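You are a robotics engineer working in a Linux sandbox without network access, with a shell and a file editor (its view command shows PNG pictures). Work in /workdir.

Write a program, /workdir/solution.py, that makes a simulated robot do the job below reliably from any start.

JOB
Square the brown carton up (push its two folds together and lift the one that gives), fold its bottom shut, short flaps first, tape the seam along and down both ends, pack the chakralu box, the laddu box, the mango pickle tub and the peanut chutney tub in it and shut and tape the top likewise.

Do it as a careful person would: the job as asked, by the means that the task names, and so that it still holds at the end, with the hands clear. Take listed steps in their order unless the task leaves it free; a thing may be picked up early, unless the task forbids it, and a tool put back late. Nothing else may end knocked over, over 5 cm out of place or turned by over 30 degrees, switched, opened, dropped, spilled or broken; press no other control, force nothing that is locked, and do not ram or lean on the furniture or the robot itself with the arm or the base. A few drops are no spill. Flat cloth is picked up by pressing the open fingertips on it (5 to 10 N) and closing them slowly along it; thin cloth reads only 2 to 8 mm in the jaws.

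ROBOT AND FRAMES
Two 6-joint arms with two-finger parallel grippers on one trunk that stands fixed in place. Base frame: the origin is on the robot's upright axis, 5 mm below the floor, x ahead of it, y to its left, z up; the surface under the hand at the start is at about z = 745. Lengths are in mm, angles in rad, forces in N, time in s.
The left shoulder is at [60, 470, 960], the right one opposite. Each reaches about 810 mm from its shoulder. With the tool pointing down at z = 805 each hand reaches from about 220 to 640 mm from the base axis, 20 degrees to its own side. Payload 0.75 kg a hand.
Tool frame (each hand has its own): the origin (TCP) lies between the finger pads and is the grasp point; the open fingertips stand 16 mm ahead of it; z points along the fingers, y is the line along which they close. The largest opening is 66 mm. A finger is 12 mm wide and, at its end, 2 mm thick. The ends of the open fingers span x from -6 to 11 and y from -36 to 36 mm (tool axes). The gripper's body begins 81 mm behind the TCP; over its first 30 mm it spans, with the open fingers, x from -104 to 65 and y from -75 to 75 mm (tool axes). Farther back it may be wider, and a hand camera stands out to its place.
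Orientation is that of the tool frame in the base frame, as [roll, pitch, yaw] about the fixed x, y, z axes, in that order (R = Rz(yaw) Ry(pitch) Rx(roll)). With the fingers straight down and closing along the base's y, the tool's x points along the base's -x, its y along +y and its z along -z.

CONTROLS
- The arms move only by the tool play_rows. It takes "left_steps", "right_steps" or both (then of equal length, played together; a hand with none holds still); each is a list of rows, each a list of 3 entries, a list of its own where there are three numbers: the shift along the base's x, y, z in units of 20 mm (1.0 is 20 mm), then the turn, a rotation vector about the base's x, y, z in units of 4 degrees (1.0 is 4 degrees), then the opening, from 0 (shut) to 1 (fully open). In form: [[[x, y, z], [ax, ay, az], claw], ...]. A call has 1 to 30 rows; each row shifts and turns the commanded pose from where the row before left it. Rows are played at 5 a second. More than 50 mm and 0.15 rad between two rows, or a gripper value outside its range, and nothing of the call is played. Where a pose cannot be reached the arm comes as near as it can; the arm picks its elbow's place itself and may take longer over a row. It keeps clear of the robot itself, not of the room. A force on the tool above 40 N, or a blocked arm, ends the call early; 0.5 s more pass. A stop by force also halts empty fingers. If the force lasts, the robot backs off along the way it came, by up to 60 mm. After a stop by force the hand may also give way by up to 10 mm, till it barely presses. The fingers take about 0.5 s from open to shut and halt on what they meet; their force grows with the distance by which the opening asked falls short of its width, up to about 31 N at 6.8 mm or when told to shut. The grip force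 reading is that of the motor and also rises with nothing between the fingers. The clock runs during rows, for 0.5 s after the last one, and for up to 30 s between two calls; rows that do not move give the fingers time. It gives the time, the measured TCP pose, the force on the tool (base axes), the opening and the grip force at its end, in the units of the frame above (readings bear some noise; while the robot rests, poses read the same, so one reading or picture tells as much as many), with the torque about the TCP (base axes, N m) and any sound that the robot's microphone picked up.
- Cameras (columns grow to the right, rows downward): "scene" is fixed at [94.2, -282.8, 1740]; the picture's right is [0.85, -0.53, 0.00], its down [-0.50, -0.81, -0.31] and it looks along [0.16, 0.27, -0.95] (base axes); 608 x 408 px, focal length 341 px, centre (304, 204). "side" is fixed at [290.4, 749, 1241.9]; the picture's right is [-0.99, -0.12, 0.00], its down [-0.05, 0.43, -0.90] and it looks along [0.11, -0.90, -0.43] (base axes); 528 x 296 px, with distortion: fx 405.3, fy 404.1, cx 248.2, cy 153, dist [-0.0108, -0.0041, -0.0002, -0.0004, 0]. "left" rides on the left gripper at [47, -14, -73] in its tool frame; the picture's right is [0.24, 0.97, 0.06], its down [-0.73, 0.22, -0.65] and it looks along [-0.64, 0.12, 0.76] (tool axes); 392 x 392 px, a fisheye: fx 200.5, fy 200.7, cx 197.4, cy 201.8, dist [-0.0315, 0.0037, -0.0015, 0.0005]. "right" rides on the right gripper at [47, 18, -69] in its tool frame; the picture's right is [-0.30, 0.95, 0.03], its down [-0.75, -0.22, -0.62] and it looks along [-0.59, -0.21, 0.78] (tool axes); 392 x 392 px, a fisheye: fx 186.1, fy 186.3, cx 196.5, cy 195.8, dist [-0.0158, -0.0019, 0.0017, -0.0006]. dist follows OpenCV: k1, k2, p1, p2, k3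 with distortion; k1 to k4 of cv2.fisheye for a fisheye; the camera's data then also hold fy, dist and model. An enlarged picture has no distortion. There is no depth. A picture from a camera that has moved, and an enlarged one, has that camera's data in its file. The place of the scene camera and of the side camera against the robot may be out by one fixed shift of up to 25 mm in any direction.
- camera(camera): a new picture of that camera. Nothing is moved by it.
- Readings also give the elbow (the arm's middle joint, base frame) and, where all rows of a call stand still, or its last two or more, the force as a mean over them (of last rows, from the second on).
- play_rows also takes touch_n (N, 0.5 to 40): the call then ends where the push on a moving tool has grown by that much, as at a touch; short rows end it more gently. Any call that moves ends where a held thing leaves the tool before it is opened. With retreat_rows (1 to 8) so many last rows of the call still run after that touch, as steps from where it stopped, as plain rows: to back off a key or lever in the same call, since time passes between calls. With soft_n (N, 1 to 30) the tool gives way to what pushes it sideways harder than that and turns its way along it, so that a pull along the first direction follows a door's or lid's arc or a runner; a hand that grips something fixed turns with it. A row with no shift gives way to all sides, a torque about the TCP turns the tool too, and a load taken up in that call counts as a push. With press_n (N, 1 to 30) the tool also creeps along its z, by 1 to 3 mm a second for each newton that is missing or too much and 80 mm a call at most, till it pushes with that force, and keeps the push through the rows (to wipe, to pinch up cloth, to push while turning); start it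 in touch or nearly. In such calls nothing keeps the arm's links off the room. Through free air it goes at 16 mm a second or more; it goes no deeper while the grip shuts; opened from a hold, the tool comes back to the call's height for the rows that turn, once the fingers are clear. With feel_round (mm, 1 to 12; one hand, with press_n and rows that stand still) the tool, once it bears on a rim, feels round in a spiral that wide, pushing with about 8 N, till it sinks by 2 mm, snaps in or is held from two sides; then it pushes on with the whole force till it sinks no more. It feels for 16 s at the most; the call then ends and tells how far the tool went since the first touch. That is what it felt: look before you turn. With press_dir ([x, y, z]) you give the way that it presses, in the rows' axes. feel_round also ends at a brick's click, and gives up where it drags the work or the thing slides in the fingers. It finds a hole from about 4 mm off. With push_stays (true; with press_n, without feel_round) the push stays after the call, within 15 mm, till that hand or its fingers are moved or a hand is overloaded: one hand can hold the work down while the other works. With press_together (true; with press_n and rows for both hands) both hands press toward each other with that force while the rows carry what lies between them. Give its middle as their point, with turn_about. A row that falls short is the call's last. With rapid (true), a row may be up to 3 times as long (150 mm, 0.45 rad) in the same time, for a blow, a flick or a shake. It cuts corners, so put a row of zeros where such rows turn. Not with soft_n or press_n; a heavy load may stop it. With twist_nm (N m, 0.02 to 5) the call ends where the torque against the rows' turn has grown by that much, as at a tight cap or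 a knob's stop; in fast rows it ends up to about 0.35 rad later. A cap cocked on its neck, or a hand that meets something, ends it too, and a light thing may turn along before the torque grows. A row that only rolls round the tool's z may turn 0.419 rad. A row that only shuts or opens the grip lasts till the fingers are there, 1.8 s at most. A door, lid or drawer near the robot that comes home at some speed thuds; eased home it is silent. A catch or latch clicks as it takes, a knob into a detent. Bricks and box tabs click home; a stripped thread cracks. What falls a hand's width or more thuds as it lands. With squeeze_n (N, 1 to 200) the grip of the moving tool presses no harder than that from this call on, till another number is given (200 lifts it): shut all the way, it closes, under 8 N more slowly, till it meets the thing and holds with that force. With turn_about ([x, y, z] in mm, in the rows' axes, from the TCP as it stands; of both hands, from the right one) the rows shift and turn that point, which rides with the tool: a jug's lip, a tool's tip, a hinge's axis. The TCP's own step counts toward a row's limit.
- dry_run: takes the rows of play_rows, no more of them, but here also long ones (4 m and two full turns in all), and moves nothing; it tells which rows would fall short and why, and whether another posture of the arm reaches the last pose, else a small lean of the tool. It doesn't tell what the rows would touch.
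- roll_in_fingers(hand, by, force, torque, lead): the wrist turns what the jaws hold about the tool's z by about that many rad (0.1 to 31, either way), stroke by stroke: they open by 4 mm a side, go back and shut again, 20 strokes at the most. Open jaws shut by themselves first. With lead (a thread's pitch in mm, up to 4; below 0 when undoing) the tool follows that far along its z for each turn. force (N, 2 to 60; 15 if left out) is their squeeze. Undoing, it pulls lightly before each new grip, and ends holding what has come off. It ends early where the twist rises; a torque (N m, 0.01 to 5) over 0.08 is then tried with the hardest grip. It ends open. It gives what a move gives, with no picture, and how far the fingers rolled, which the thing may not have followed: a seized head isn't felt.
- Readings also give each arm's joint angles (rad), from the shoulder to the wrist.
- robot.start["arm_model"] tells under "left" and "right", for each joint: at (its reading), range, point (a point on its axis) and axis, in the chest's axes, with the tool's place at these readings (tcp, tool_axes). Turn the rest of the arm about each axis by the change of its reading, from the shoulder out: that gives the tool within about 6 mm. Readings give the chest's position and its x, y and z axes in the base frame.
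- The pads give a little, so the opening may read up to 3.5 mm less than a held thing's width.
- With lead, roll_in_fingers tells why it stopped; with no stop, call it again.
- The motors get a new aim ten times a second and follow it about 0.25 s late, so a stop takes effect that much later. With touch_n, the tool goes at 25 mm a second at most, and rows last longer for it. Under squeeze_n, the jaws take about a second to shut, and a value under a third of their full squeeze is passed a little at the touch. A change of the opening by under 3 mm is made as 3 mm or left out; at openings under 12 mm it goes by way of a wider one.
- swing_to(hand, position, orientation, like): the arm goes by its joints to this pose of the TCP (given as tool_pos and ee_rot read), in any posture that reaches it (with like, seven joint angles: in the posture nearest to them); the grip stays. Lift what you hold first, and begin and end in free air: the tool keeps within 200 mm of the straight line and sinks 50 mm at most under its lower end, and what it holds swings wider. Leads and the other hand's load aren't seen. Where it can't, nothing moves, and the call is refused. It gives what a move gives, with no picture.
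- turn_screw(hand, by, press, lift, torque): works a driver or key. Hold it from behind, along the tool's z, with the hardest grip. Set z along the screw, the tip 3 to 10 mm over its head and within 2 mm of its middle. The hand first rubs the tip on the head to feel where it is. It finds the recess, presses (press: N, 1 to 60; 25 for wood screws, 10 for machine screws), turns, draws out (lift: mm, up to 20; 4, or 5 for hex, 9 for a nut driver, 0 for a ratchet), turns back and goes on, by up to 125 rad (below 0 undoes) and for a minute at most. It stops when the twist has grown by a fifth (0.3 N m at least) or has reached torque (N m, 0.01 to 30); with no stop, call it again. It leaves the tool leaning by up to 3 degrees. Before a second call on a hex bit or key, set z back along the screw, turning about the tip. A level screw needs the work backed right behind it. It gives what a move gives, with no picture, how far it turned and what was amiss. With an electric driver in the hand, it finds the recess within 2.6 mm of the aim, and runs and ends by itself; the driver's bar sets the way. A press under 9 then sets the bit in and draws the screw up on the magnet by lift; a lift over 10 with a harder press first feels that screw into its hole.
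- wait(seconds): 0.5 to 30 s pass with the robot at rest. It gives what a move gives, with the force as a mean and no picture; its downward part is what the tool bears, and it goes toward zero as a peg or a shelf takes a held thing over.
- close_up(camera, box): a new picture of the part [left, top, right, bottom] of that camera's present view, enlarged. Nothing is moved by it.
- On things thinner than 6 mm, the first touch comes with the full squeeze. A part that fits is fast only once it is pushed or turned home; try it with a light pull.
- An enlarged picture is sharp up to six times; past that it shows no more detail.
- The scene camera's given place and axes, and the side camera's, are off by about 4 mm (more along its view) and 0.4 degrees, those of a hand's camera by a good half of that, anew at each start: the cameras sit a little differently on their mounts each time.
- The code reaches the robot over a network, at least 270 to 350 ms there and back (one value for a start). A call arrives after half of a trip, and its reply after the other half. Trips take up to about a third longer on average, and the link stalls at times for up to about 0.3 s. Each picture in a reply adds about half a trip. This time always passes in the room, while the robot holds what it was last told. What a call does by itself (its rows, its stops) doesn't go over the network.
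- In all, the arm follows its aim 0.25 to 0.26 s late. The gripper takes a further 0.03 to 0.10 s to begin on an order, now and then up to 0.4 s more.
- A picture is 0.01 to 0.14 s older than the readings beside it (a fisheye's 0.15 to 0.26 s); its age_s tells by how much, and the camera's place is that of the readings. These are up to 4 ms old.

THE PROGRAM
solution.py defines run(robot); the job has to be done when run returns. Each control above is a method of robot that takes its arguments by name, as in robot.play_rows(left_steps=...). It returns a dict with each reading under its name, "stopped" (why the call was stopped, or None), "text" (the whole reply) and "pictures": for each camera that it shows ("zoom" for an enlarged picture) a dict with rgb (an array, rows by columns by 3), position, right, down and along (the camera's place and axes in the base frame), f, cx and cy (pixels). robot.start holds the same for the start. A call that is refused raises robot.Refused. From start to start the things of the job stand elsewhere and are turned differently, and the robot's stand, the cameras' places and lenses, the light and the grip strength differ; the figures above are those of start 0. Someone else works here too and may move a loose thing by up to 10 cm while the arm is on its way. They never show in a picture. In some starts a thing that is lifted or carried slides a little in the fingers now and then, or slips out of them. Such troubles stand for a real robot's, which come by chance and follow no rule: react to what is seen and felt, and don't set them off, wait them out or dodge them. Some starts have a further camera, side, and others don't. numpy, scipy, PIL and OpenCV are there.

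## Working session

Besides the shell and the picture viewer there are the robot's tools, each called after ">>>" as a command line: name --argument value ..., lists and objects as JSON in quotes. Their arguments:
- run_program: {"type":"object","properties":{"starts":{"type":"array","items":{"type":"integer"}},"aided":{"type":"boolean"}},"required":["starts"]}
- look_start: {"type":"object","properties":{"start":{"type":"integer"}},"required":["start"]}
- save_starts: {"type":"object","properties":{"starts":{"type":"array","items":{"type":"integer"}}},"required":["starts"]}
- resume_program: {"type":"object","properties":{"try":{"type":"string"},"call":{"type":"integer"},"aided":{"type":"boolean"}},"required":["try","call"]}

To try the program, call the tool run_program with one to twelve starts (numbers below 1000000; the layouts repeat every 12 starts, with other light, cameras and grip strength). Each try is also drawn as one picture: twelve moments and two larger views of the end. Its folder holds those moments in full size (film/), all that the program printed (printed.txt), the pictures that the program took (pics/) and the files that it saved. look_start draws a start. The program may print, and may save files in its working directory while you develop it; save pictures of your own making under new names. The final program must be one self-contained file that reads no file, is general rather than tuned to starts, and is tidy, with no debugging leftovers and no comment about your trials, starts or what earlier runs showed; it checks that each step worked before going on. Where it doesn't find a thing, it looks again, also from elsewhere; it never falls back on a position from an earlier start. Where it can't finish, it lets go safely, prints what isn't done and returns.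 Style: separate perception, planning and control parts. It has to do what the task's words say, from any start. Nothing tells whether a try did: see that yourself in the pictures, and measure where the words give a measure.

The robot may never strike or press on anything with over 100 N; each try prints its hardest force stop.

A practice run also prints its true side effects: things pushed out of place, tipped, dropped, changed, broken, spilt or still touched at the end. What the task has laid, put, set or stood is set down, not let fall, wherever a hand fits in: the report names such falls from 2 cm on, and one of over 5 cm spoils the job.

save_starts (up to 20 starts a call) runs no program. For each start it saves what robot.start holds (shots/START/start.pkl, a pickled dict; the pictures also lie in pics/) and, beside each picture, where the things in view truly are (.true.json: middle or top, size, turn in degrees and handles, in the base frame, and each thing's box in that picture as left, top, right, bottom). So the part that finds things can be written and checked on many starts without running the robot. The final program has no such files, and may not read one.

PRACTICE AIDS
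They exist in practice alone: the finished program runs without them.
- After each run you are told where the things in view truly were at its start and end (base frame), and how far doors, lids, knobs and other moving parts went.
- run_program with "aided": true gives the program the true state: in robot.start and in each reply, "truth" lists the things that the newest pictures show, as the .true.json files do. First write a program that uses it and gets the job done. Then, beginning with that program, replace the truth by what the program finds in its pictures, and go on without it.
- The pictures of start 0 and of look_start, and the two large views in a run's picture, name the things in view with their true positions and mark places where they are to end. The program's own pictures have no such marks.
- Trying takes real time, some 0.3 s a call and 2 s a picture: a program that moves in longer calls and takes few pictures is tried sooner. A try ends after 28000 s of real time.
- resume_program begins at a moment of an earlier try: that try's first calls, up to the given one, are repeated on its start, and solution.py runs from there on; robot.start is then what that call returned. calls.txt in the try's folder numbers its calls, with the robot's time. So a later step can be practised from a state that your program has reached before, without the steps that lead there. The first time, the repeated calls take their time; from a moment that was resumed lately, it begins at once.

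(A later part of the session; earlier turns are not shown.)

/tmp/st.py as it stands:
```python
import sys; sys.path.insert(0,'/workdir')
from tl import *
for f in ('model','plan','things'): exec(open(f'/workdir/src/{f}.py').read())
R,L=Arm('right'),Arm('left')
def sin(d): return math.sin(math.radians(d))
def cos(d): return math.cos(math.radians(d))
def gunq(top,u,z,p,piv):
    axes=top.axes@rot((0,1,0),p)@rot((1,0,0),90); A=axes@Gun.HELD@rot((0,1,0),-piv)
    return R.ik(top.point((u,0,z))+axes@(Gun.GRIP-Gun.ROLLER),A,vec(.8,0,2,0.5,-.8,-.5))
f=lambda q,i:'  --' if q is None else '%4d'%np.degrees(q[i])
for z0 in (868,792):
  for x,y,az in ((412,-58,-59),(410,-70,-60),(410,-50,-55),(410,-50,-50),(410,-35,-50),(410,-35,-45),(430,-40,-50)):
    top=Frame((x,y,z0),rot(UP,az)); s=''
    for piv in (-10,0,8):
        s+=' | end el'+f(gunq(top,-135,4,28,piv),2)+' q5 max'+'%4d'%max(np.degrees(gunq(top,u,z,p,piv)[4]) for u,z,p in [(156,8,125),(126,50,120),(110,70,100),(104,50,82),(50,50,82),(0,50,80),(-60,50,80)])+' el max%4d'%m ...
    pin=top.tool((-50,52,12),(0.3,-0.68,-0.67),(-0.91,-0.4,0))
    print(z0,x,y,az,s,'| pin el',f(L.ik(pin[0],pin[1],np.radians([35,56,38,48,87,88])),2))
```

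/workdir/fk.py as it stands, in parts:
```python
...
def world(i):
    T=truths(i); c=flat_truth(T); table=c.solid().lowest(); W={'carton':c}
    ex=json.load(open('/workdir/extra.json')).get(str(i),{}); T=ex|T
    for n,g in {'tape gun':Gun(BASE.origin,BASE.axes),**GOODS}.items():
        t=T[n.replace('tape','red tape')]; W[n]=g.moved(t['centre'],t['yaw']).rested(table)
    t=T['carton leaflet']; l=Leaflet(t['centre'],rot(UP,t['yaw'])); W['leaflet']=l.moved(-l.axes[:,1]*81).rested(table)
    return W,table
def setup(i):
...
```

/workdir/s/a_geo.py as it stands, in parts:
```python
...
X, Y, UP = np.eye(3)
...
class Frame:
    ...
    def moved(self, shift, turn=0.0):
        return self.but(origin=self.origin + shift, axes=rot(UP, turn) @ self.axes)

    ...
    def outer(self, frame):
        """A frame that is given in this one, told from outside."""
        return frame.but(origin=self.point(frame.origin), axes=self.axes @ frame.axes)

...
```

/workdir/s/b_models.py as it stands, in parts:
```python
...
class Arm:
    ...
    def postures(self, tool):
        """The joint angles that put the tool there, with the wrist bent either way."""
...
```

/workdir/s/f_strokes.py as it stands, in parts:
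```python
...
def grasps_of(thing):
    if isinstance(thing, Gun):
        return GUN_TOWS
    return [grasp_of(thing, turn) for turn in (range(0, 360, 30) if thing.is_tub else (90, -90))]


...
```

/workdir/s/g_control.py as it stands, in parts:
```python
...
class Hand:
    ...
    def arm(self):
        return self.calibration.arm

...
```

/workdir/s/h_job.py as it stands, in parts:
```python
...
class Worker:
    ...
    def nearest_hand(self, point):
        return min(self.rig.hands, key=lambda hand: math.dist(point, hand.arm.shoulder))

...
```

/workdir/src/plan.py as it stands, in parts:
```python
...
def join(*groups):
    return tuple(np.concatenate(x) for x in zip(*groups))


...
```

```bash
cd /workdir; cat s/g_control.py s/z_dev.py; cat fk.py; cat lg.sh
```

```text
# ======================================================================= control

class Hand:
    """One arm with its gripper: what is read of it, what it aims at, and the pose that the robot was last told."""
    FRICTION = np.radians([0.17, 0.48, 0.42, 0.16, 0.29, 0.18])
    FRICTION_PER_NM = np.radians([0.0, 0.093, 0.0, 0.1, 0.0, 0.0])
    SAG_PER_NM = np.radians([0.0, 0.175, 0.125, 0.52, 0.25, 0.9])
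    GIVE_PER_NM = np.radians([0.45, 0.55, 0.42, 1.7, 0.9, 3.0])

    def __init__(self, name, side, start):
        self.name, self.side, self.nominal = name, side, Arm(side)
        self.read(start)
        camera = View(start['pictures'][name])
        self.calibration = Calibration(side, self.reading.inner(Frame(camera.origin, camera.axes)))
        self.aim, self.grip, self.held, self.weight = self.joints, min(1.0, self.width / OPENING), None, 0.0
        self.told, self.slack, self.bias = self.reading, np.zeros(6), np.zeros(6)

    def read(self, reply):
        self.reading = Frame(reply[self.name + '_tool_pos'], Rotation.from_euler('xyz', reply[self.name + '_ee_rot']).as_matrix())
        self.width, coarse = reply[self.name + '_gripper_width'], np.delete(reply[self.name + '_joint angles'], 2)
        fine = self.nominal.posture(self.reading, coarse)
        self.joints = fine if fine is not None and np.abs(fine - coarse).max() < 0.01 else coarse

    @property
    def arm(self):
        return self.calibration.arm

    @property
    def tool(self):
        return self.arm.tool(self.joints)

    @property
    def goal(self):
        return self.arm.tool(self.aim)

    def balls(self, postures=None):
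        postures = self.joints if postures is None else postures
        return self.arm.balls(postures, self.width, self.held.balls()) if self.held else self.arm.balls(postures, self.grip * OPENING)

    def solve(self, pose, near):
        q = self.arm.posture(pose, near)
        return None if q is None or self.arm.margin(q) < 0.03 else q

    def braced(self, pose, near):
        """The pose to aim at, so that the soft arm stands at the given one while its push acts."""
        q = pose.push and self.solve(pose, near)
        if q is None:
            return pose
        tool = self.arm.tool(q - self.GIVE_PER_NM * self.arm.torques(q, pose.point(pose.push[0]), pose.axes @ pose.push[1]))
        return Pose(tool.origin, tool.axes, pose.grip)

    def command(self, q):
        """Aims at a posture. What the robot is to be told makes up for the joints' sag and friction."""
        self.slack = np.clip(self.slack + (q - self.aim) / math.radians(0.12), -1, 1)
        self.aim, own = q, self.arm.own_torques(q)
        load = self.arm.torques(q, self.goal.point(self.held.point(self.held.MASS)), -UP * self.weight) if self.held else 0.0
        friction = self.FRICTION + self.FRICTION_PER_NM * np.abs(own + load)
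        self.told = self.nominal.tool(q + friction * self.slack - self.SAG_PER_NM * own - self.GIVE_PER_NM * load - self.bias)


class Rig:
    """Moves the two arms."""
    PARKED = np.radians([-30, -50, 140, 0, 80, 0])
    ROWS, BENT = 30, 0.05

    def __init__(self, robot):
        self.robot, self.heard = robot, ''
        self.hands = [Hand('left', 1, robot.start), Hand('right', -1, robot.start)]
        self.room = Room(self.hands)

    def call(self, control, moving, **arguments):
        """Makes one call and takes its readings. Fails if the moving hands were stopped."""
        try:
            reply = getattr(self.robot, control)(**arguments)
        except self.robot.Refused as refusal:
            reply = dict(self.robot.wait(seconds=0.5), stopped=str(refusal))
        self.heard += reply.get('heard') or ''
        for hand in self.hands:
            hand.read(reply)
        if reply['stopped'] or 'out of reach' in reply['text'] or any(np.abs(hand.joints - hand.aim).max() > 0.6 for hand in moving):
            for hand in moving:
                hand.told, hand.aim = hand.reading, hand.joints
            raise Failed(reply['stopped'] or 'an arm did not get where it was sent')

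    def wait(self, seconds=0.5):
        self.call('wait', [], seconds=seconds)

    def play(self, paths, **options):
        """Plays a list of (posture, grip) for each hand, five a second."""
        count, rows = max(map(len, paths.values())), {hand: [] for hand in paths}
        size = math.ceil(count / math.ceil(count / (self.ROWS - 4)))
        for k in range(count):
            before = {hand: hand.told for hand in paths}
            for hand, path in paths.items():
                q, hand.grip = path[min(k, len(path) - 1)]
                hand.command(q)
            parts = max(before[hand].strides(hand.told, 48, 8.3) for hand in paths)
            for hand in paths:
                shift, turn = hand.told.origin - before[hand].origin, np.degrees(rotvec(hand.told.axes @ before[hand].axes.T))
                rows[hand] += [[(shift / 20 / parts).tolist(), (turn / 4 / parts).tolist(), float(hand.grip)]] * parts
            if len(rows[hand]) >= size or k == count - 1:
                self.call('play_rows', paths, **{hand.name + '_steps': rows[hand] for hand in paths}, **options)
                rows = {hand: [] for hand in paths}

    def trace(self, poses, speed, turn=30):
        """Takes each hand straight through its list of poses, all in step, at up to so many mm and degrees a second."""
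        paths, last = {hand: [(hand.aim, hand.grip)] for hand in poses}, {hand: hand.goal for hand in poses}
        for k in range(max(map(len, poses.values()))):
            ends = {hand: hand.braced(own[min(k, len(own) - 1)], paths[hand][-1][0]) for hand, own in poses.items()}
            strides = max(last[hand].strides(end, speed / 5, turn / 5) for hand, end in ends.items())
            for hand, path in paths.items():
                for pose in last[hand].towards(ends[hand], strides):
                    path.append((hand.solve(pose, path[-1][0]), pose.grip))
                    if path[-1][0] is None:
                        raise Failed(f'a pose is out of reach of the {hand.name} hand')
            last = ends
        self.play({hand: path[1:] for hand, path in paths.items()})

    def perform(self, ways, phase, speed, turn=30):
        self.trace({way.hand: way.poses(phase) for way in ways if phase in way.phases}, speed, turn)

    def arrive(self, ways, phase, speed, within):
        """Performs a phase in free air, and again with a corrected aim till the tools end within so many mm of their poses."""
        starts = {way: Pose(way.hand.goal.origin, way.hand.goal.axes, way.hand.grip) for way in ways}
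        self.perform(ways, phase, speed)
        for _ in range(2):
            ways = [way for way in ways if math.dist(way.hand.tool.origin, way.hand.goal.origin) > within]
            for way in ways:
                way.hand.bias = way.hand.bias + np.clip(way.hand.joints - way.hand.aim, -0.03, 0.03)
            if ways:
                self.trace({way.hand: [starts[way]] * 2 + way.poses(phase) for way in ways}, speed)

    def jaws(self, hand, grip, **options):
        self.play({hand: [(hand.aim, grip)] * 3}, **options)

    def swing(self, hand, q):
        """Goes by the joints, as is needed to pass a straight wrist. It also sets the robot's own commanded pose anew."""
        hand.command(q)
        position, orientation = hand.told.origin.tolist(), Rotation.from_matrix(hand.told.axes).as_euler('xyz').tolist()
        self.call('swing_to', [hand], hand=hand.name, position=position, orientation=orientation, like=np.insert(q, 2, 0).tolist())

    def travel(self, hand, goal, grip=None):
        """Takes one arm to a posture by a free way. Its jaws are set while it is parked."""
        if grip not in (None, hand.grip):
            self.park(hand)
            hand.grip = grip
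        hand.bias, corners, path = np.zeros(6), [hand.aim] + self.room.route(hand, goal), []
        for a, b in zip(corners, corners[1:]):
            strides = math.ceil(np.degrees(np.abs(b - a) * vec(1.8, 1.8, 1.4, 1, 1, 1)).max() / (4 if hand.held else 6))
            shares = np.cumsum([0.3, 0.65] + [1] * strides + [0.65, 0.3] if hand.held else [1] * strides + [0.5])
            path += [a + (b - a) * share for share in shares / shares[-1]]
        rows = []
        for q in path:
            if q[4] * (rows[-1][0] if rows else hand.aim)[4] < 0:
                before, after = (np.r_[q[:4], math.copysign(self.BENT, side * q[4]), q[5]] for side in (-1, 1))
                self.play({hand: rows + [(before, hand.grip)]})
                self.swing(hand, after)
                rows = []
            rows.append((np.r_[q[:4], math.copysign(max(abs(q[4]), self.BENT), q[4]), q[5]], hand.grip))
        self.play({hand: rows})

    def park(self, *hands):
        """Takes the arms out of the scene camera's view."""
        for hand in hands or sorted(self.hands, key=lambda hand: -hand.tool.origin[2]):
            if np.abs(hand.aim - self.PARKED).max() > 1e-6:
                self.travel(hand, self.PARKED)

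    def back_off(self, hand):
        self.play({hand: [(q, hand.grip) for q in self.room.escape(hand)]})
import pickle as _pk, io as _io, time as _time, traceback as _tb, base64 as _b64, types as _ty
np.set_printoptions(precision=1, suppress=True, linewidth=200)
_LOG = open('log.txt', 'w'); STATE = None; STOP = None; D = {}
def log(*a):
    print('#%d' % D['spy'].n, *a, file=_LOG); _LOG.flush()
PANELS = [f'{s} bottom flap' for s in ('front', 'right', 'back', 'left')] + ['brown carton', 'right wall', 'back wall', 'left wall'] + [f'{s} top flap' for s in ('front', 'right', 'back', 'left')]
class Spy:
    def __init__(self, robot):
        self._r = robot; self.start = robot.start; self.Refused = robot.Refused; self.n = 0; self.T = {}; self.last = robot.start
        self.f = open('calls.pkl', 'wb'); self.dump('start', {}, robot.start)
    def dump(self, name, kw, r):
        d = {k: v for k, v in r.items() if k != 'pictures'}
        d['pictures'] = {c: {a: b for a, b in p.items() if a != 'rgb'} for c, p in r.get('pictures', {}).items()}
        _pk.dump((self.n, name, kw, d), self.f); self.f.flush()
        if r.get('truth'): self.T = {t['name'].replace('brown carton ', ''): t for t in r['truth']}
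        if 't' in r: self.last = r
    def __getattr__(self, name):
        fn = getattr(self._r, name)
        def call(**kw):
            self.n += 1
            try: r = fn(**kw)
            except self.Refused as e: log('REFUSED', name, e); raise
            self.dump(name, kw, r)
            extra = [l for l in r['text'].split('\n') if not l.startswith(('left_', 'right_', 'chest', 't:', 'taken', 'stops so far')) and 'joints allow' not in l and 'of its own' not in l]
            if extra: log(name, ' | '.join(extra))
            return r
        return call
def true_thing(name, like):
    T = D['spy'].T
    if name == 'carton':
        S = ('front', 'right', 'back', 'left'); sk = [T[k]['now'] for k in ('left wall', 'right wall') if k in T] + [180 - T[k]['now'] for k in ('back wall',) if k in T]
        k = [i for i, n in enumerate(PANELS) if n in T]
        if not sk or len(k) < 4: return None
        c = Carton((0, 0, 0), np.eye(3), sk[0]); c.flaps = np.array([[T.get(f'{s} {e} flap', {}).get('now', -1) for s in S] for e in ('bottom', 'top')], float)
        P = c.shape().centres[k]; Q = np.array([T[PANELS[i]]['centre'] for i in k], float)
        F = Rotation.align_vectors(Q - Q.mean(0), P - P.mean(0))[0].as_matrix(); c = c.but(origin=Q.mean(0) - F @ P.mean(0), axes=F)
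        t = c if F[:, 2] @ like.axes[:, 2] > -0.3 else c.flipped()
    else:
        t = T.get(name.replace('tape gun', 'red tape gun'))
        if t is None: return None
        t = Frame(t['centre'], rot(UP, t['yaw'])).but(tilt=t.get('tilt', 0))
    return t.moved(*D.get('conv', (0, 0)))
def tell(name, c):
    t = true_thing(name, c); out = [name.split()[0], c.origin, '%.1f' % c.yaw]
    if name == 'carton': out += ['roll', c.roll, 'skew %.0f' % c.skew]
    if t is not None:
        out += ['| err', c.origin - t.origin, '%.1f' % wrap(c.yaw - t.yaw, c.period or 1e-9)]
        out += ['roll', t.roll, 'tip %.0f' % math.degrees(math.asin(t.axes[2, 0])), 'skew %.0f' % t.skew, t.flaps.round().astype(int).tolist()] if name == 'carton' else ['tilt', t.tilt]
    return out
def hook(cls, name):
    def deco(fn):
        old = getattr(cls, name); new = lambda *a, **k: fn(old, *a, **k); new.__name__ = name; setattr(cls, name, new)
    return deco
_fit = fit
def fit(*a, **k):
    r = _fit(*a, **k); D.setdefault('fits', []).append(r[1].sum(0).tolist()); D['x'] = r[0]; return r
@hook(Eyes, 'locate')
def _(old, e, name, tries, reach, span):
    D['fits'] = []; ok = old(e, name, tries, reach, span); best = max(D['fits'], key=lambda f: f[0] / (f[1] + 10), default=None)
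    log('  see', *(tell(name, e.room.things[name]) if ok else [name, 'NOT FOUND']), best, 'r%d' % reach); return ok
for _n in ('flap_angles', 'moved_things', 'taped'):
    @hook(Eyes, _n)
    def _(old, e, *a):
        r = old(e, *a)
        if r != []: log('  ', old.__name__, r)
        return r
def true_gun(guess):
    g = D['spy'].T['red tape gun']; gc = np.array(g['centre']); h = np.array(g['handles'][0])
    def res(x):
        A = from_rotvec(x) @ guess
        cands = [math.degrees(math.atan2(A[1, k], A[0, k])) for k in (0, 1)]
        yaw = min(((c - g['yaw'] + 90) % 180 - 90 for c in cands), key=abs) if abs(A[2, 0]) > 0.7 else (cands[0] - g['yaw'] + 90) % 180 - 90
        return np.r_[gc + A @ vec(-93.7, -17.7, 0) - h, 0.02 * yaw, np.degrees(np.arccos(A[2, 2])) - g.get('tilt', 0), 3 * x]
    return Gun(gc, from_rotvec(least_squares(res, np.zeros(3)).x) @ guess).moved(*D.get('conv', (0, 0)))
@hook(Eyes, 'held_gun')
def _(old, e, hand):
    D['fits'] = []
    try: r = old(e, hand)
    finally: log('  held gun', D['x'], D['fits'])
    g = hand.tool.outer(r)
    if 'red tape gun' in D['spy'].T: log('    roller err', (g.point(Gun.ROLLER) - true_gun(g.axes).point(Gun.ROLLER)) @ e.room.things['carton'].axes)
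    return r
@hook(Way, 'hemmed')
def _(old, w, g):
    old(w, g); w.why = getattr(w, 'why', {}) | {k.split()[0]: round(float(x)) for k, x in g.items() if x < 8}
@hook(Worker, 'approach')
def _(old, job, plan):
    ways = old(job, plan); log(' at', list(ways[0].phases)[1:4], *['%s %s %.2f' % (w.hand.name[0], w.why or '', w.ease) for w in ways]); return ways
@hook(Rig, 'perform')
def _(old, rig, ways, phase, *a):
    try: old(rig, ways, phase, *a)
    finally:
        out = []
        for w in ways:
            h = w.hand
            if phase not in w.phases: continue
            out += [h.name[0], (h.tool.origin - w.poses(phase)[-1].origin) @ w.frame.axes, 'F%.0f w%.0f' % (np.linalg.norm(D['spy'].last[h.name + '_ft_force']), h.width)]
            if isinstance(h.held, Gun) and 'cut' in w.phases and 'red tape gun' in D['spy'].T: out += ['roller', w.frame.local(true_gun(h.tool.outer(h.held).axes).point(Gun.ROLLER))]
        c = rig.room.things.get('carton'); t = c and true_thing('carton', c)
        if t is not None and 'reach' not in ways[0].phases: out += ['| c', t.origin.round(), '%.0f' % t.yaw, t.roll, 'tip %.0f' % math.degrees(math.asin(t.axes[2, 0])), 'sk %.0f' % t.skew, t.flaps[0].round().astype(int).tolist()]
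        log('    ', phase, *out)
class _P(_pk.Pickler):
    def persistent_id(self, o):
        if isinstance(o, Spy): return 'robot'
        if isinstance(o, (type, _ty.FunctionType)) and globals().get(o.__name__) is o: return o.__name__
class _U(_pk.Unpickler):
    def persistent_load(self, k): return D['spy'] if k == 'robot' else globals()[k]
class Enough(Exception): pass
@hook(Job, 'attempt')
def _(old, job, title, *a):
    n = D['spy'].n; log('==', title, 't', D['spy'].last.get('t'), 'wall %.0f cpu %.0f' % (_time.time() - D['t0'], _time.process_time()))
    with open('state_%d.pkl' % n, 'wb') as f: _P(f).dump((job, n, D.get('conv')))
    if STOP and STOP in title: raise Enough()
    ok = old(job, title, *a)
    if 'calibrate' in title and ok:
        log('  ', D['fits'][-1], D['x'][4:], 'table %.1f' % job.room.table); t = true_thing('carton', job.carton)
        if t is not None: D['conv'] = job.carton.origin - t.origin, job.carton.yaw - t.yaw; log('  conv', *D['conv'])
    return ok
@hook(Job, 'recover')
def _(old, job):
    log('!! FAILED', _tb.format_exc().strip().split('\n')[-1])
    if STOP == 'fail': raise Enough()
    old(job)
def run(robot):
    D['spy'] = spy = Spy(robot); D['t0'] = _time.time()
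    if STATE:
        job, spy.n, conv = _U(_io.BytesIO(_b64.b64decode(STATE))).load()
        if conv is not None: D['conv'] = conv
    else: job = Job(spy)
    try: job.do()
    except Enough: pass
    except Exception: log(_tb.format_exc()); raise
    log('== end t', spy.last.get('t'), 'wall %.0f' % (_time.time() - D['t0']))
# kinematic stand-in for the whole job: python3 fk.py [-v] LAYOUT...
from nl import *
V='-v' in sys.argv
_hem=Way.hemmed; SEEN=[]
def hem(w,g):
    _hem(w,g); w.why=getattr(w,'why',{})|{k.split()[0]:round(float(x)) for k,x in g.items() if x<8}; SEEN.append(w); del SEEN[:-300]
Way.hemmed=hem
_ch=Room.choose
def ch(room,*a,**k):
    SEEN.clear()
    try: return _ch(room,*a,**k)
    except Failed as e: raise Failed(str(e)+str([(w.why,round(w.ease,2)) for w in sorted(SEEN,key=lambda w:-w.gap)[:1]]))
Room.choose=ch
class Fake:
    class Refused(Exception): pass
    def __init__(s,i):
        s.start=pickle.load(open(f'/workdir/shots/{i}/start.pkl','rb')); s.r={k:v for k,v in s.start.items() if k!='pictures'}|dict(stopped=None,text=''); s.n=0; s.t=0
    def bind(s,job): s.job=job; s.h={h.name:h for h in job.rig.hands}; s.told={n:h.told for n,h in s.h.items()}; s.w={}
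    def put(s,h,near=None):
        H=s.h[h]; old=np.delete(s.r[h+'_joint angles'],2); q=H.nominal.posture(s.told[h],old if near is None else near)
        if q is None or H.arm.margin(q)<0: print('   OUT OF REACH',h,s.told[h].origin); return
        s.r[h+'_joint angles']=np.insert(q,2,0)
    def done(s,t):
        for h,H in s.h.items():
            if np.abs(np.delete(s.r[h+'_joint angles'],2)-H.aim).max()>0.2: print('   POSTURE',h)
            T=H.nominal.tool(H.aim); s.r.update({h+'_tool_pos':T.origin,h+'_ee_rot':Rotation.from_matrix(T.axes).as_euler('xyz'),h+'_joint angles':np.insert(H.aim,2,0)})
        s.n+=1; s.t+=t+0.35; return dict(s.r,heard='rip '*5)
    def play_rows(s,**kw):
        for h in s.h:
            for d,w,g in kw.get(h+'_steps',[]):
                n=len(kw[h+'_steps']); assert n<=30 and np.linalg.norm(d)<=2.5 and np.linalg.norm(w)*4<=8.59
                s.told[h]=Frame(s.told[h].origin+np.array(d)*20,from_rotvec(np.radians(w)*4)@s.told[h].axes); s.put(h)
                if g>0: s.w[h]=0
                elif 'squeeze_n' in kw: s.w[h]=21 if kw['squeeze_n']>100 else 53
                s.r[h+'_gripper_width']=max(66*g,s.w.get(h,0))
        return s.done(n/5+0.5)
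    def swing_to(s,hand,position,orientation,like):
        s.told[hand]=Frame(position,Rotation.from_euler('xyz',orientation).as_matrix()); s.put(hand,np.delete(like,2)); return s.done(2)
    def wait(s,seconds): return s.done(seconds)
def world(i):
    T=truths(i); c=flat_truth(T); table=c.solid().lowest(); W={'carton':c}
    ex=json.load(open('/workdir/extra.json')).get(str(i),{}); T=ex|T
    for n,g in {'tape gun':Gun(BASE.origin,BASE.axes),**GOODS}.items():
        t=T[n.replace('tape','red tape')]; W[n]=g.moved(t['centre'],t['yaw']).rested(table)
    t=T['carton leaflet']; l=Leaflet(t['centre'],rot(UP,t['yaw'])); W['leaflet']=l.moved(-l.axes[:,1]*81).rested(table)
    return W,table
def setup(i):
    r=Fake(i); job=Job(r); r.bind(job); W,table=world(i); E=job.eyes
    def find(name,*g):
        if name=='carton' and job.todo[0][0].startswith('find'): g=[W[name]]
        job.things[name]=g[0]; return True
    def locate(name,tries,reach,span): job.things[name]=W[name] if reach>200 else tries[0][1]; return True
    E.find=find; E.locate=locate; E.overhead=E.around=E.from_hand=lambda *a:None; E.moved_things=lambda:[]; E.flap_angles=lambda *f:[80]*len(f); E.taped=lambda *a:True; E.held_gun=lambda h:h.held
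    import nl; nl.calibrate=lambda c,s,shots:((c,np.zeros(6),list(shots)),np.ones((1,2)))
    job.TRIES=1
    return r,job
def short(n): return n.split()[0]
if __name__=='__main__':
  for i in [int(a) for a in sys.argv[1:] if a.isdigit()]:
    r,job=setup(i); t0=time.time(); print('== layout',i); ap=job.approach; sa=job.shift; bad=[]
    def approach(plan):
        t=time.time(); ways=ap(plan); m=min(w.merit for w in ways)
        if V or m<9 or time.time()-t>15: print('  ',job.todo[0][0],list(ways[0].phases)[1:3],*['%s %s ease %.2f'%(w.hand.name[0],w.why or '',w.ease) for w in ways],job.carton.origin[:2].round(),round(job.carton.yaw),job.carton.roll,'%.0fs'%(time.time()-t))
        return ways
    def shift(n,g):
        a=job.things[n]; sa(n,g); print('   shifted',n,a.origin[:2].round(),job.things[n].origin[:2].round(),round(job.things[n].yaw-a.yaw),'for',job.todo[0][0])
    job.approach=approach; job.shift=shift
    while job.todo and job.attempt(*job.todo[0]): job.todo.pop(0)
    print('FAILED' if job.todo else '','   calls',r.n,'robot time %.0f'%r.t,'cpu %.0f'%(time.time()-t0))
#!/bin/bash
# lg.sh [FROM_LINE [RUN]] : log of the newest (or named) run
d=$(ls -dt /workdir/runs/${2:-}* | head -1); tail -n +${1:-1} $d/log.txt | sed 's/  */ /g; s/\[ /[/g; s/\. / /g; s/\.\]/]/g' | cut -c1-${W:-190}
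```

```bash
cd /workdir; cat nl.py st.py sub.py; cat > t5.py <<'E'
from fk import *
for i,name in ((2,'chakralu box'),(3,'laddu box')):
    r,job=setup(i); W,table=world(i); job.things.update(W); job.room.table=table
    print(i,{k.split()[0]:(v.origin[:2].round().tolist(),round(v.yaw)) for k,v in W.items()})
    th=W[name]; hand=job.nearest_hand(th.origin)
    for g in grasps_of(th):
        p=th.outer(g)
        print([np.degrees(q).round() for q in hand.arm.postures(p)],[np.degrees(q).round() for q in hand.arm.postures(p.moved(UP*70))])
E
python3 t5.py
```

```text
# offline helpers on the new code base
import sys, json, pickle, glob, os, time
for _f in sorted(glob.glob('/workdir/s/[a-h]_*.py')): exec(compile(open(_f).read(), _f, 'exec'))
from PIL import Image
np.set_printoptions(precision=1,suppress=True,linewidth=200)
def log(*a): pass
def pic(f):
    d=json.load(open(f[:-4]+'.json')); d['rgb']=np.array(Image.open(f).convert('RGB')); return d
def calls(run):
    out=[]
    with open(run+'/calls.pkl','rb') as f:
        while True:
            try: out.append(pickle.load(f))
            except EOFError: break
    return out
def truths(i):
    T={}
    for f in glob.glob(f'/workdir/shots/{i}/pics/*.true.json'):
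        for t in json.load(open(f))['things']: T[t['name'].replace('brown carton ','')]=t
    for c in calls(f'/workdir/runs/073_start{i}'):
        for t in c[3].get('truth') or []: T[t['name'].replace('brown carton ','')]=t
    return T
PANELS=[f'{s} bottom flap' for s in('front','right','back','left')]+['brown carton','right wall','back wall','left wall']+[f'{s} top flap' for s in('front','right','back','left')]
def flat_truth(T):
    c=Carton((400,0,750),rot(UP,-90)@rot(X,90),2); k=[i for i,n in enumerate(PANELS) if n in T]; b=np.array([T[PANELS[i]]['centre'] for i in k])
    x=least_squares(lambda x:(c.moved(x[:3],x[3]).shape().centres[k]-b).ravel(),np.zeros(4)).x
    return c.moved(x[:3],x[3])
def draw(view,*things,gain=90):
    im=np.clip(view.rgb*gain,0,255).astype(np.uint8).copy()
    for t in things:
        s=t.shape(); m=s.marks(t.grain/2); p=s.at(m); p=p[s.hit(view.origin,p-view.origin)>0.999]
        for u,ok in zip(view.project(p),view.sees(p)):
            if (u>=0).all() and (u<view.size).all(): im[int(u[1]),int(u[0])]=(0,255,255) if ok else (255,0,255)
    return im
def sheet(ims,cols=3,scale=1,f='v/m.png'):
    ims=[np.dstack([np.uint8(i*255)]*3) if i.ndim==2 else i for i in ims]
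    w=max(i.shape[1] for i in ims); h=max(i.shape[0] for i in ims); M=np.zeros((h*-(-len(ims)//cols),w*cols,3),np.uint8)
    for k,i in enumerate(ims): M[k//cols*h:k//cols*h+i.shape[0],k%cols*w:k%cols*w+i.shape[1]]=i
    Image.fromarray(cv2.resize(M,None,fx=scale,fy=scale,interpolation=cv2.INTER_AREA)).save('/workdir/'+f)
def lastrun(k=1): return sorted(glob.glob('/workdir/runs/*'),key=os.path.getmtime)[-k]
GRID=np.array([(x,y,740.) for x in range(320,640,15) for y in range(-500,450,15)])
def readq(r,h):
    A=Arm(1 if h=='left' else -1); q=np.delete(np.array(r[h+'_joint angles'],float),2)
    return A.posture(Frame(r[h+'_tool_pos'],Rotation.from_euler('xyz',r[h+'_ee_rot']).as_matrix()),q)
def pictures(run):
    "(call number, camera, picture, last readings, last truth) of each picture that the program took"
    fs=[f for f in sorted(glob.glob(run+'/pics/*.png'),key=lambda f:int(os.path.basename(f).split('_')[0])) if '/000_' not in f]; out=[]; C=calls(run)
    if not os.path.exists(run+'/pics/000_scene.png'): fs=fs[len(C[0][3]['pictures']):]
    for n,name,kw,r in C:
        if 'left_tool_pos' in r: last=r
        if name in('camera','close_up'):
            p=dict(next(iter(r['pictures'].values())),file=fs[len(out)]); out.append((n,kw['camera'],p,last,{t['name'].replace('brown carton ',''):t for t in r.get('truth') or []}))
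    return out
_G={}
def view_of(p,cam='scene'):
    f=os.path.dirname(p['file'])+f'/000_{cam}.png'
    if not os.path.exists(f): f=f'/workdir/runs/073_start11/pics/000_{cam}.png'
    if f not in _G: _G[f]=View(pic(f)).grey(GRID)
    return View(dict(p,rgb=np.array(Image.open(p['file']).convert('RGB'))),_G[f])
def true_carton(T,up=UP):
    S=('front','right','back','left'); sk=[T[k]['now'] for k in('left wall','right wall') if k in T]+[180-T[k]['now'] for k in('back wall',) if k in T]
    k=[i for i,n in enumerate(PANELS) if n in T]
    if not sk or len(k)<4: return None
    c=Carton((0,0,0),np.eye(3),sk[0]); c.flaps=np.array([[T.get(f'{s} {e} flap',{}).get('now',0) for s in S] for e in('bottom','top')],float)
    P=c.shape().centres[k]; Q=np.array([T[PANELS[i]]['centre'] for i in k],float)
    F=Rotation.align_vectors(Q-Q.mean(0),P-P.mean(0))[0].as_matrix(); c=c.but(origin=Q.mean(0)-F@P.mean(0),axes=F)
    return c if F[:,2]@up>-0.3 else c.flipped()
# offline: load the newest state of a run and rebuild the Eyes' views for given calls
from nl import *
import nl, io
class U(pickle.Unpickler):
    def persistent_load(s,k): return None if k=='robot' else getattr(nl,k,None)
def state(run,call=None):
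    ns=sorted(int(f.split('_')[-1][:-4]) for f in glob.glob(run+'/state_*.pkl')); n=max(x for x in ns if call is None or x<=call)
    return U(open(f'{run}/state_{n}.pkl','rb')).load()
def R(n): return glob.glob(f'/workdir/runs/{n}*')[0]
def seen(run,job,call):
    n,cam,p,last,T=next(x for x in pictures(run) if x[0]==call)
    for h in job.rig.hands: h.read(last)
    v=View(dict(p,rgb=np.array(Image.open(p['file']).convert('RGB'))),job.eyes.greys[cam])
    if cam=='scene': return nudged(v,job.eyes.offsets).but(balls=job.eyes.arms()),T
    h=job.rig.hands[cam=='right']; c=h.calibration.camera(h.joints)
    return v.but(origin=c.origin,axes=c.axes,balls=job.eyes.arms()),T
def sub(f,*pairs):
    f='/workdir/s/'+f if '/' not in f else f; s=open(f).read()
    for a,b in pairs:
        assert s.count(a)==1,(f,s.count(a),a); s=s.replace(a,b)
    open(f,'w').write(s)
2 {'carton': ([448.0, -14.0], -82), 'tape': ([419.0, -451.0], 74), 'chakralu': ([386.0, 256.0], -31), 'laddu': ([482.0, 213.0], 0), 'mango': ([313.0, -324.0], -91), 'peanut': ([239.0, -401.0], -112), 'leaflet': ([686.0, -90.0], -97)}
[array([  33.,   40.,   88.,    1.,   77., -178.]), array([  33.,   40.,   88., -179.,  -77.,    2.])] [array([  33.,   33.,   87.,    1.,   87., -178.]), array([  33.,   33.,   87., -179.,  -87.,    2.])]
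[array([ 34.,  20., 131., -18.,   4.,  21.]), array([  34.,   20.,  131.,  162.,   -4., -159.])] [array([ 34.,   8., 129.,  -4.,  18.,   7.]), array([  34.,    8.,  129.,  176.,  -18., -173.])]
3 {'carton': ([376.0, -158.0], -111), 'tape': ([537.0, -444.0], 44), 'chakralu': ([324.0, 263.0], -19), 'laddu': ([302.0, -395.0], -170), 'mango': ([227.0, -347.0], -100), 'peanut': ([530.0, 184.0], -77), 'leaflet': ([641.0, -111.0], -89)}
[array([  21.,    8.,  159., -159.,   13.,  170.]), array([ 21.,   8., 159.,  21., -13., -10.])] [array([ 21., -13., 156., -23.,  12.,  32.]), array([  21.,  -13.,  156.,  157.,  -12., -148.])]
[array([  15.,   24.,  124.,    3.,   58., -177.]), array([  15.,   24.,  124., -177.,  -58.,    3.])] [array([  15.,   13.,  122.,    3.,   71., -176.]), array([  15.,   13.,  122., -177.,  -71.,    4.])]
```

```bash
cd /workdir; cat > t6.py <<'E'
from fk import *
for i in range(12):
    W,table=world(i)
    print(i,' '.join('%s(%d,%d,%d)'%(k.split()[0][:4],*v.origin[:2],v.yaw) for k,v in W.items()))
E
python3 t6.py; ls runs | tail -15; ls shots
```

```text
0 cart(358,-86,-92) tape(429,-516,-39) chak(543,200,178) ladd(318,220,-150) mang(238,-368,-81) pean(361,-332,-88) leaf(731,9,-97)
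1 cart(396,-6,-103) tape(699,-400,8) chak(590,280,-1) ladd(387,285,2) mang(445,-371,-57) pean(375,-293,-87) leaf(692,-3,-91)
2 cart(447,-13,-81) tape(419,-451,74) chak(386,256,-31) ladd(482,213,0) mang(313,-324,-91) pean(239,-401,-112) leaf(685,-90,-97)
3 cart(375,-158,-111) tape(537,-444,44) chak(324,263,-19) ladd(302,-395,-170) mang(227,-347,-100) pean(530,184,-77) leaf(641,-111,-89)
4 cart(410,-18,-72) tape(542,-364,-29) chak(255,243,14) ladd(404,298,-2) mang(225,-286,-56) pean(243,-365,-86) leaf(645,24,-88)
5 cart(478,9,-80) tape(725,-307,56) chak(428,282,-16) ladd(561,305,19) mang(372,-268,-38) pean(465,-295,-96) leaf(707,20,-79)
6 cart(423,-1,-112) tape(550,-310,48) chak(493,277,-174) ladd(307,266,-167) mang(349,-254,-78) pean(306,-375,-58) leaf(663,61,-94)
7 cart(346,5,-84) tape(405,-450,35) chak(352,273,14) ladd(308,-376,166) mang(484,275,-62) pean(468,-323,-86) leaf(664,-52,-84)
8 cart(402,-34,-87) tape(677,-331,-32) chak(411,295,-8) ladd(504,370,-25) mang(329,-281,-72) pean(447,-258,-67) leaf(664,-40,-79)
9 cart(339,-17,-88) tape(560,-366,-45) chak(312,256,34) ladd(430,250,26) mang(353,-395,-113) pean(242,-296,-69) leaf(651,-5,-89)
10 cart(442,-78,-81) tape(672,-445,41) chak(413,253,13) ladd(531,275,45) mang(351,-387,-74) pean(430,-307,-84) leaf(687,0,-92)
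11 cart(459,-22,-79) tape(482,-432,-3) chak(569,262,-157) ladd(435,315,-155) mang(531,-264,-56) pean(350,-313,-83) leaf(695,133,-88)
073_start5
073_start6
073_start7
073_start8
073_start9
074_start11
075_start11
076_start11
077_start11
078_start11
079_start11
080_start11
081_start11
082_start11
083_start11
0
1
10
11
2
3
4
5
6
7
8
9
```

>>> save_starts --starts '[14,27,100]'

```text
shots/14: start.pkl, pics/000_scene.true.json, pics/000_right.true.json, pics/000_left.true.json, pics/000_side.true.json
shots/27: start.pkl, pics/000_scene.true.json, pics/000_right.true.json, pics/000_left.true.json, pics/000_side.true.json
shots/100: start.pkl, pics/000_scene.true.json, pics/000_right.true.json, pics/000_left.true.json, pics/000_side.true.json
```

```bash
cd /workdir; python3 - <<'E'
import json,glob
for i in (2,14,3,27,4,100):
    T={}
    for f in glob.glob(f'shots/{i}/pics/*.true.json'):
        for t in json.load(open(f))['things']: T[t['name']]=t
    print(i,' '.join('%s(%d,%d,%d|%d|%s)'%(k[:6],*t.get('centre',t.get('top')),t['yaw'],'x'.join('%d'%s for s in t['size'])) for k,t in sorted(T.items()) if 'carton ' not in k or 'leaf' in k))
E
```

```text
2 brown (437,61,743|-82|220x101x4) chakra(386,256,759|-31|82x53x37) laddu (482,213,758|0|77x50x35) mango (313,-324,760|-91|53x53x39) peanut(239,-401,760|-112|53x53x39) red ta(419,-451,770|74|307x125x58)
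14 brown (437,61,743|-82|220x101x4) chakra(386,256,759|-31|82x53x37) laddu (482,213,758|0|77x50x35) mango (313,-324,760|-91|53x53x39) peanut(239,-401,760|-112|53x53x39)
3 brown (403,-88,738|-111|220x101x4) chakra(324,263,754|-19|81x53x36) laddu (302,-395,753|-170|76x50x34) mango (227,-347,755|-100|54x54x38) peanut(530,184,755|-77|54x54x38) red ta(537,-444,765|44|307x125x58)
27 brown (403,-88,738|-111|220x101x4) chakra(324,263,754|-19|81x53x36) laddu (302,-395,753|-170|76x50x34) mango (227,-347,755|-100|54x54x38) peanut(530,184,755|-77|54x54x38) red ta(537,-444,765|44|307x125x58)
4 brown (389,53,740|-73|220x101x4) carton(726,27,871|-88|420x193x265) chakra(255,243,757|15|86x55x38) laddu (404,298,756|-2|80x52x36) mango (225,-286,758|-56|54x54x39) peanut(243,-365,758|-86|54x54x39)
100 chakra(255,243,757|15|86x55x38) laddu (404,298,756|-2|80x52x36) mango (225,-286,758|-56|54x54x39) peanut(243,-365,758|-86|54x54x39)
```

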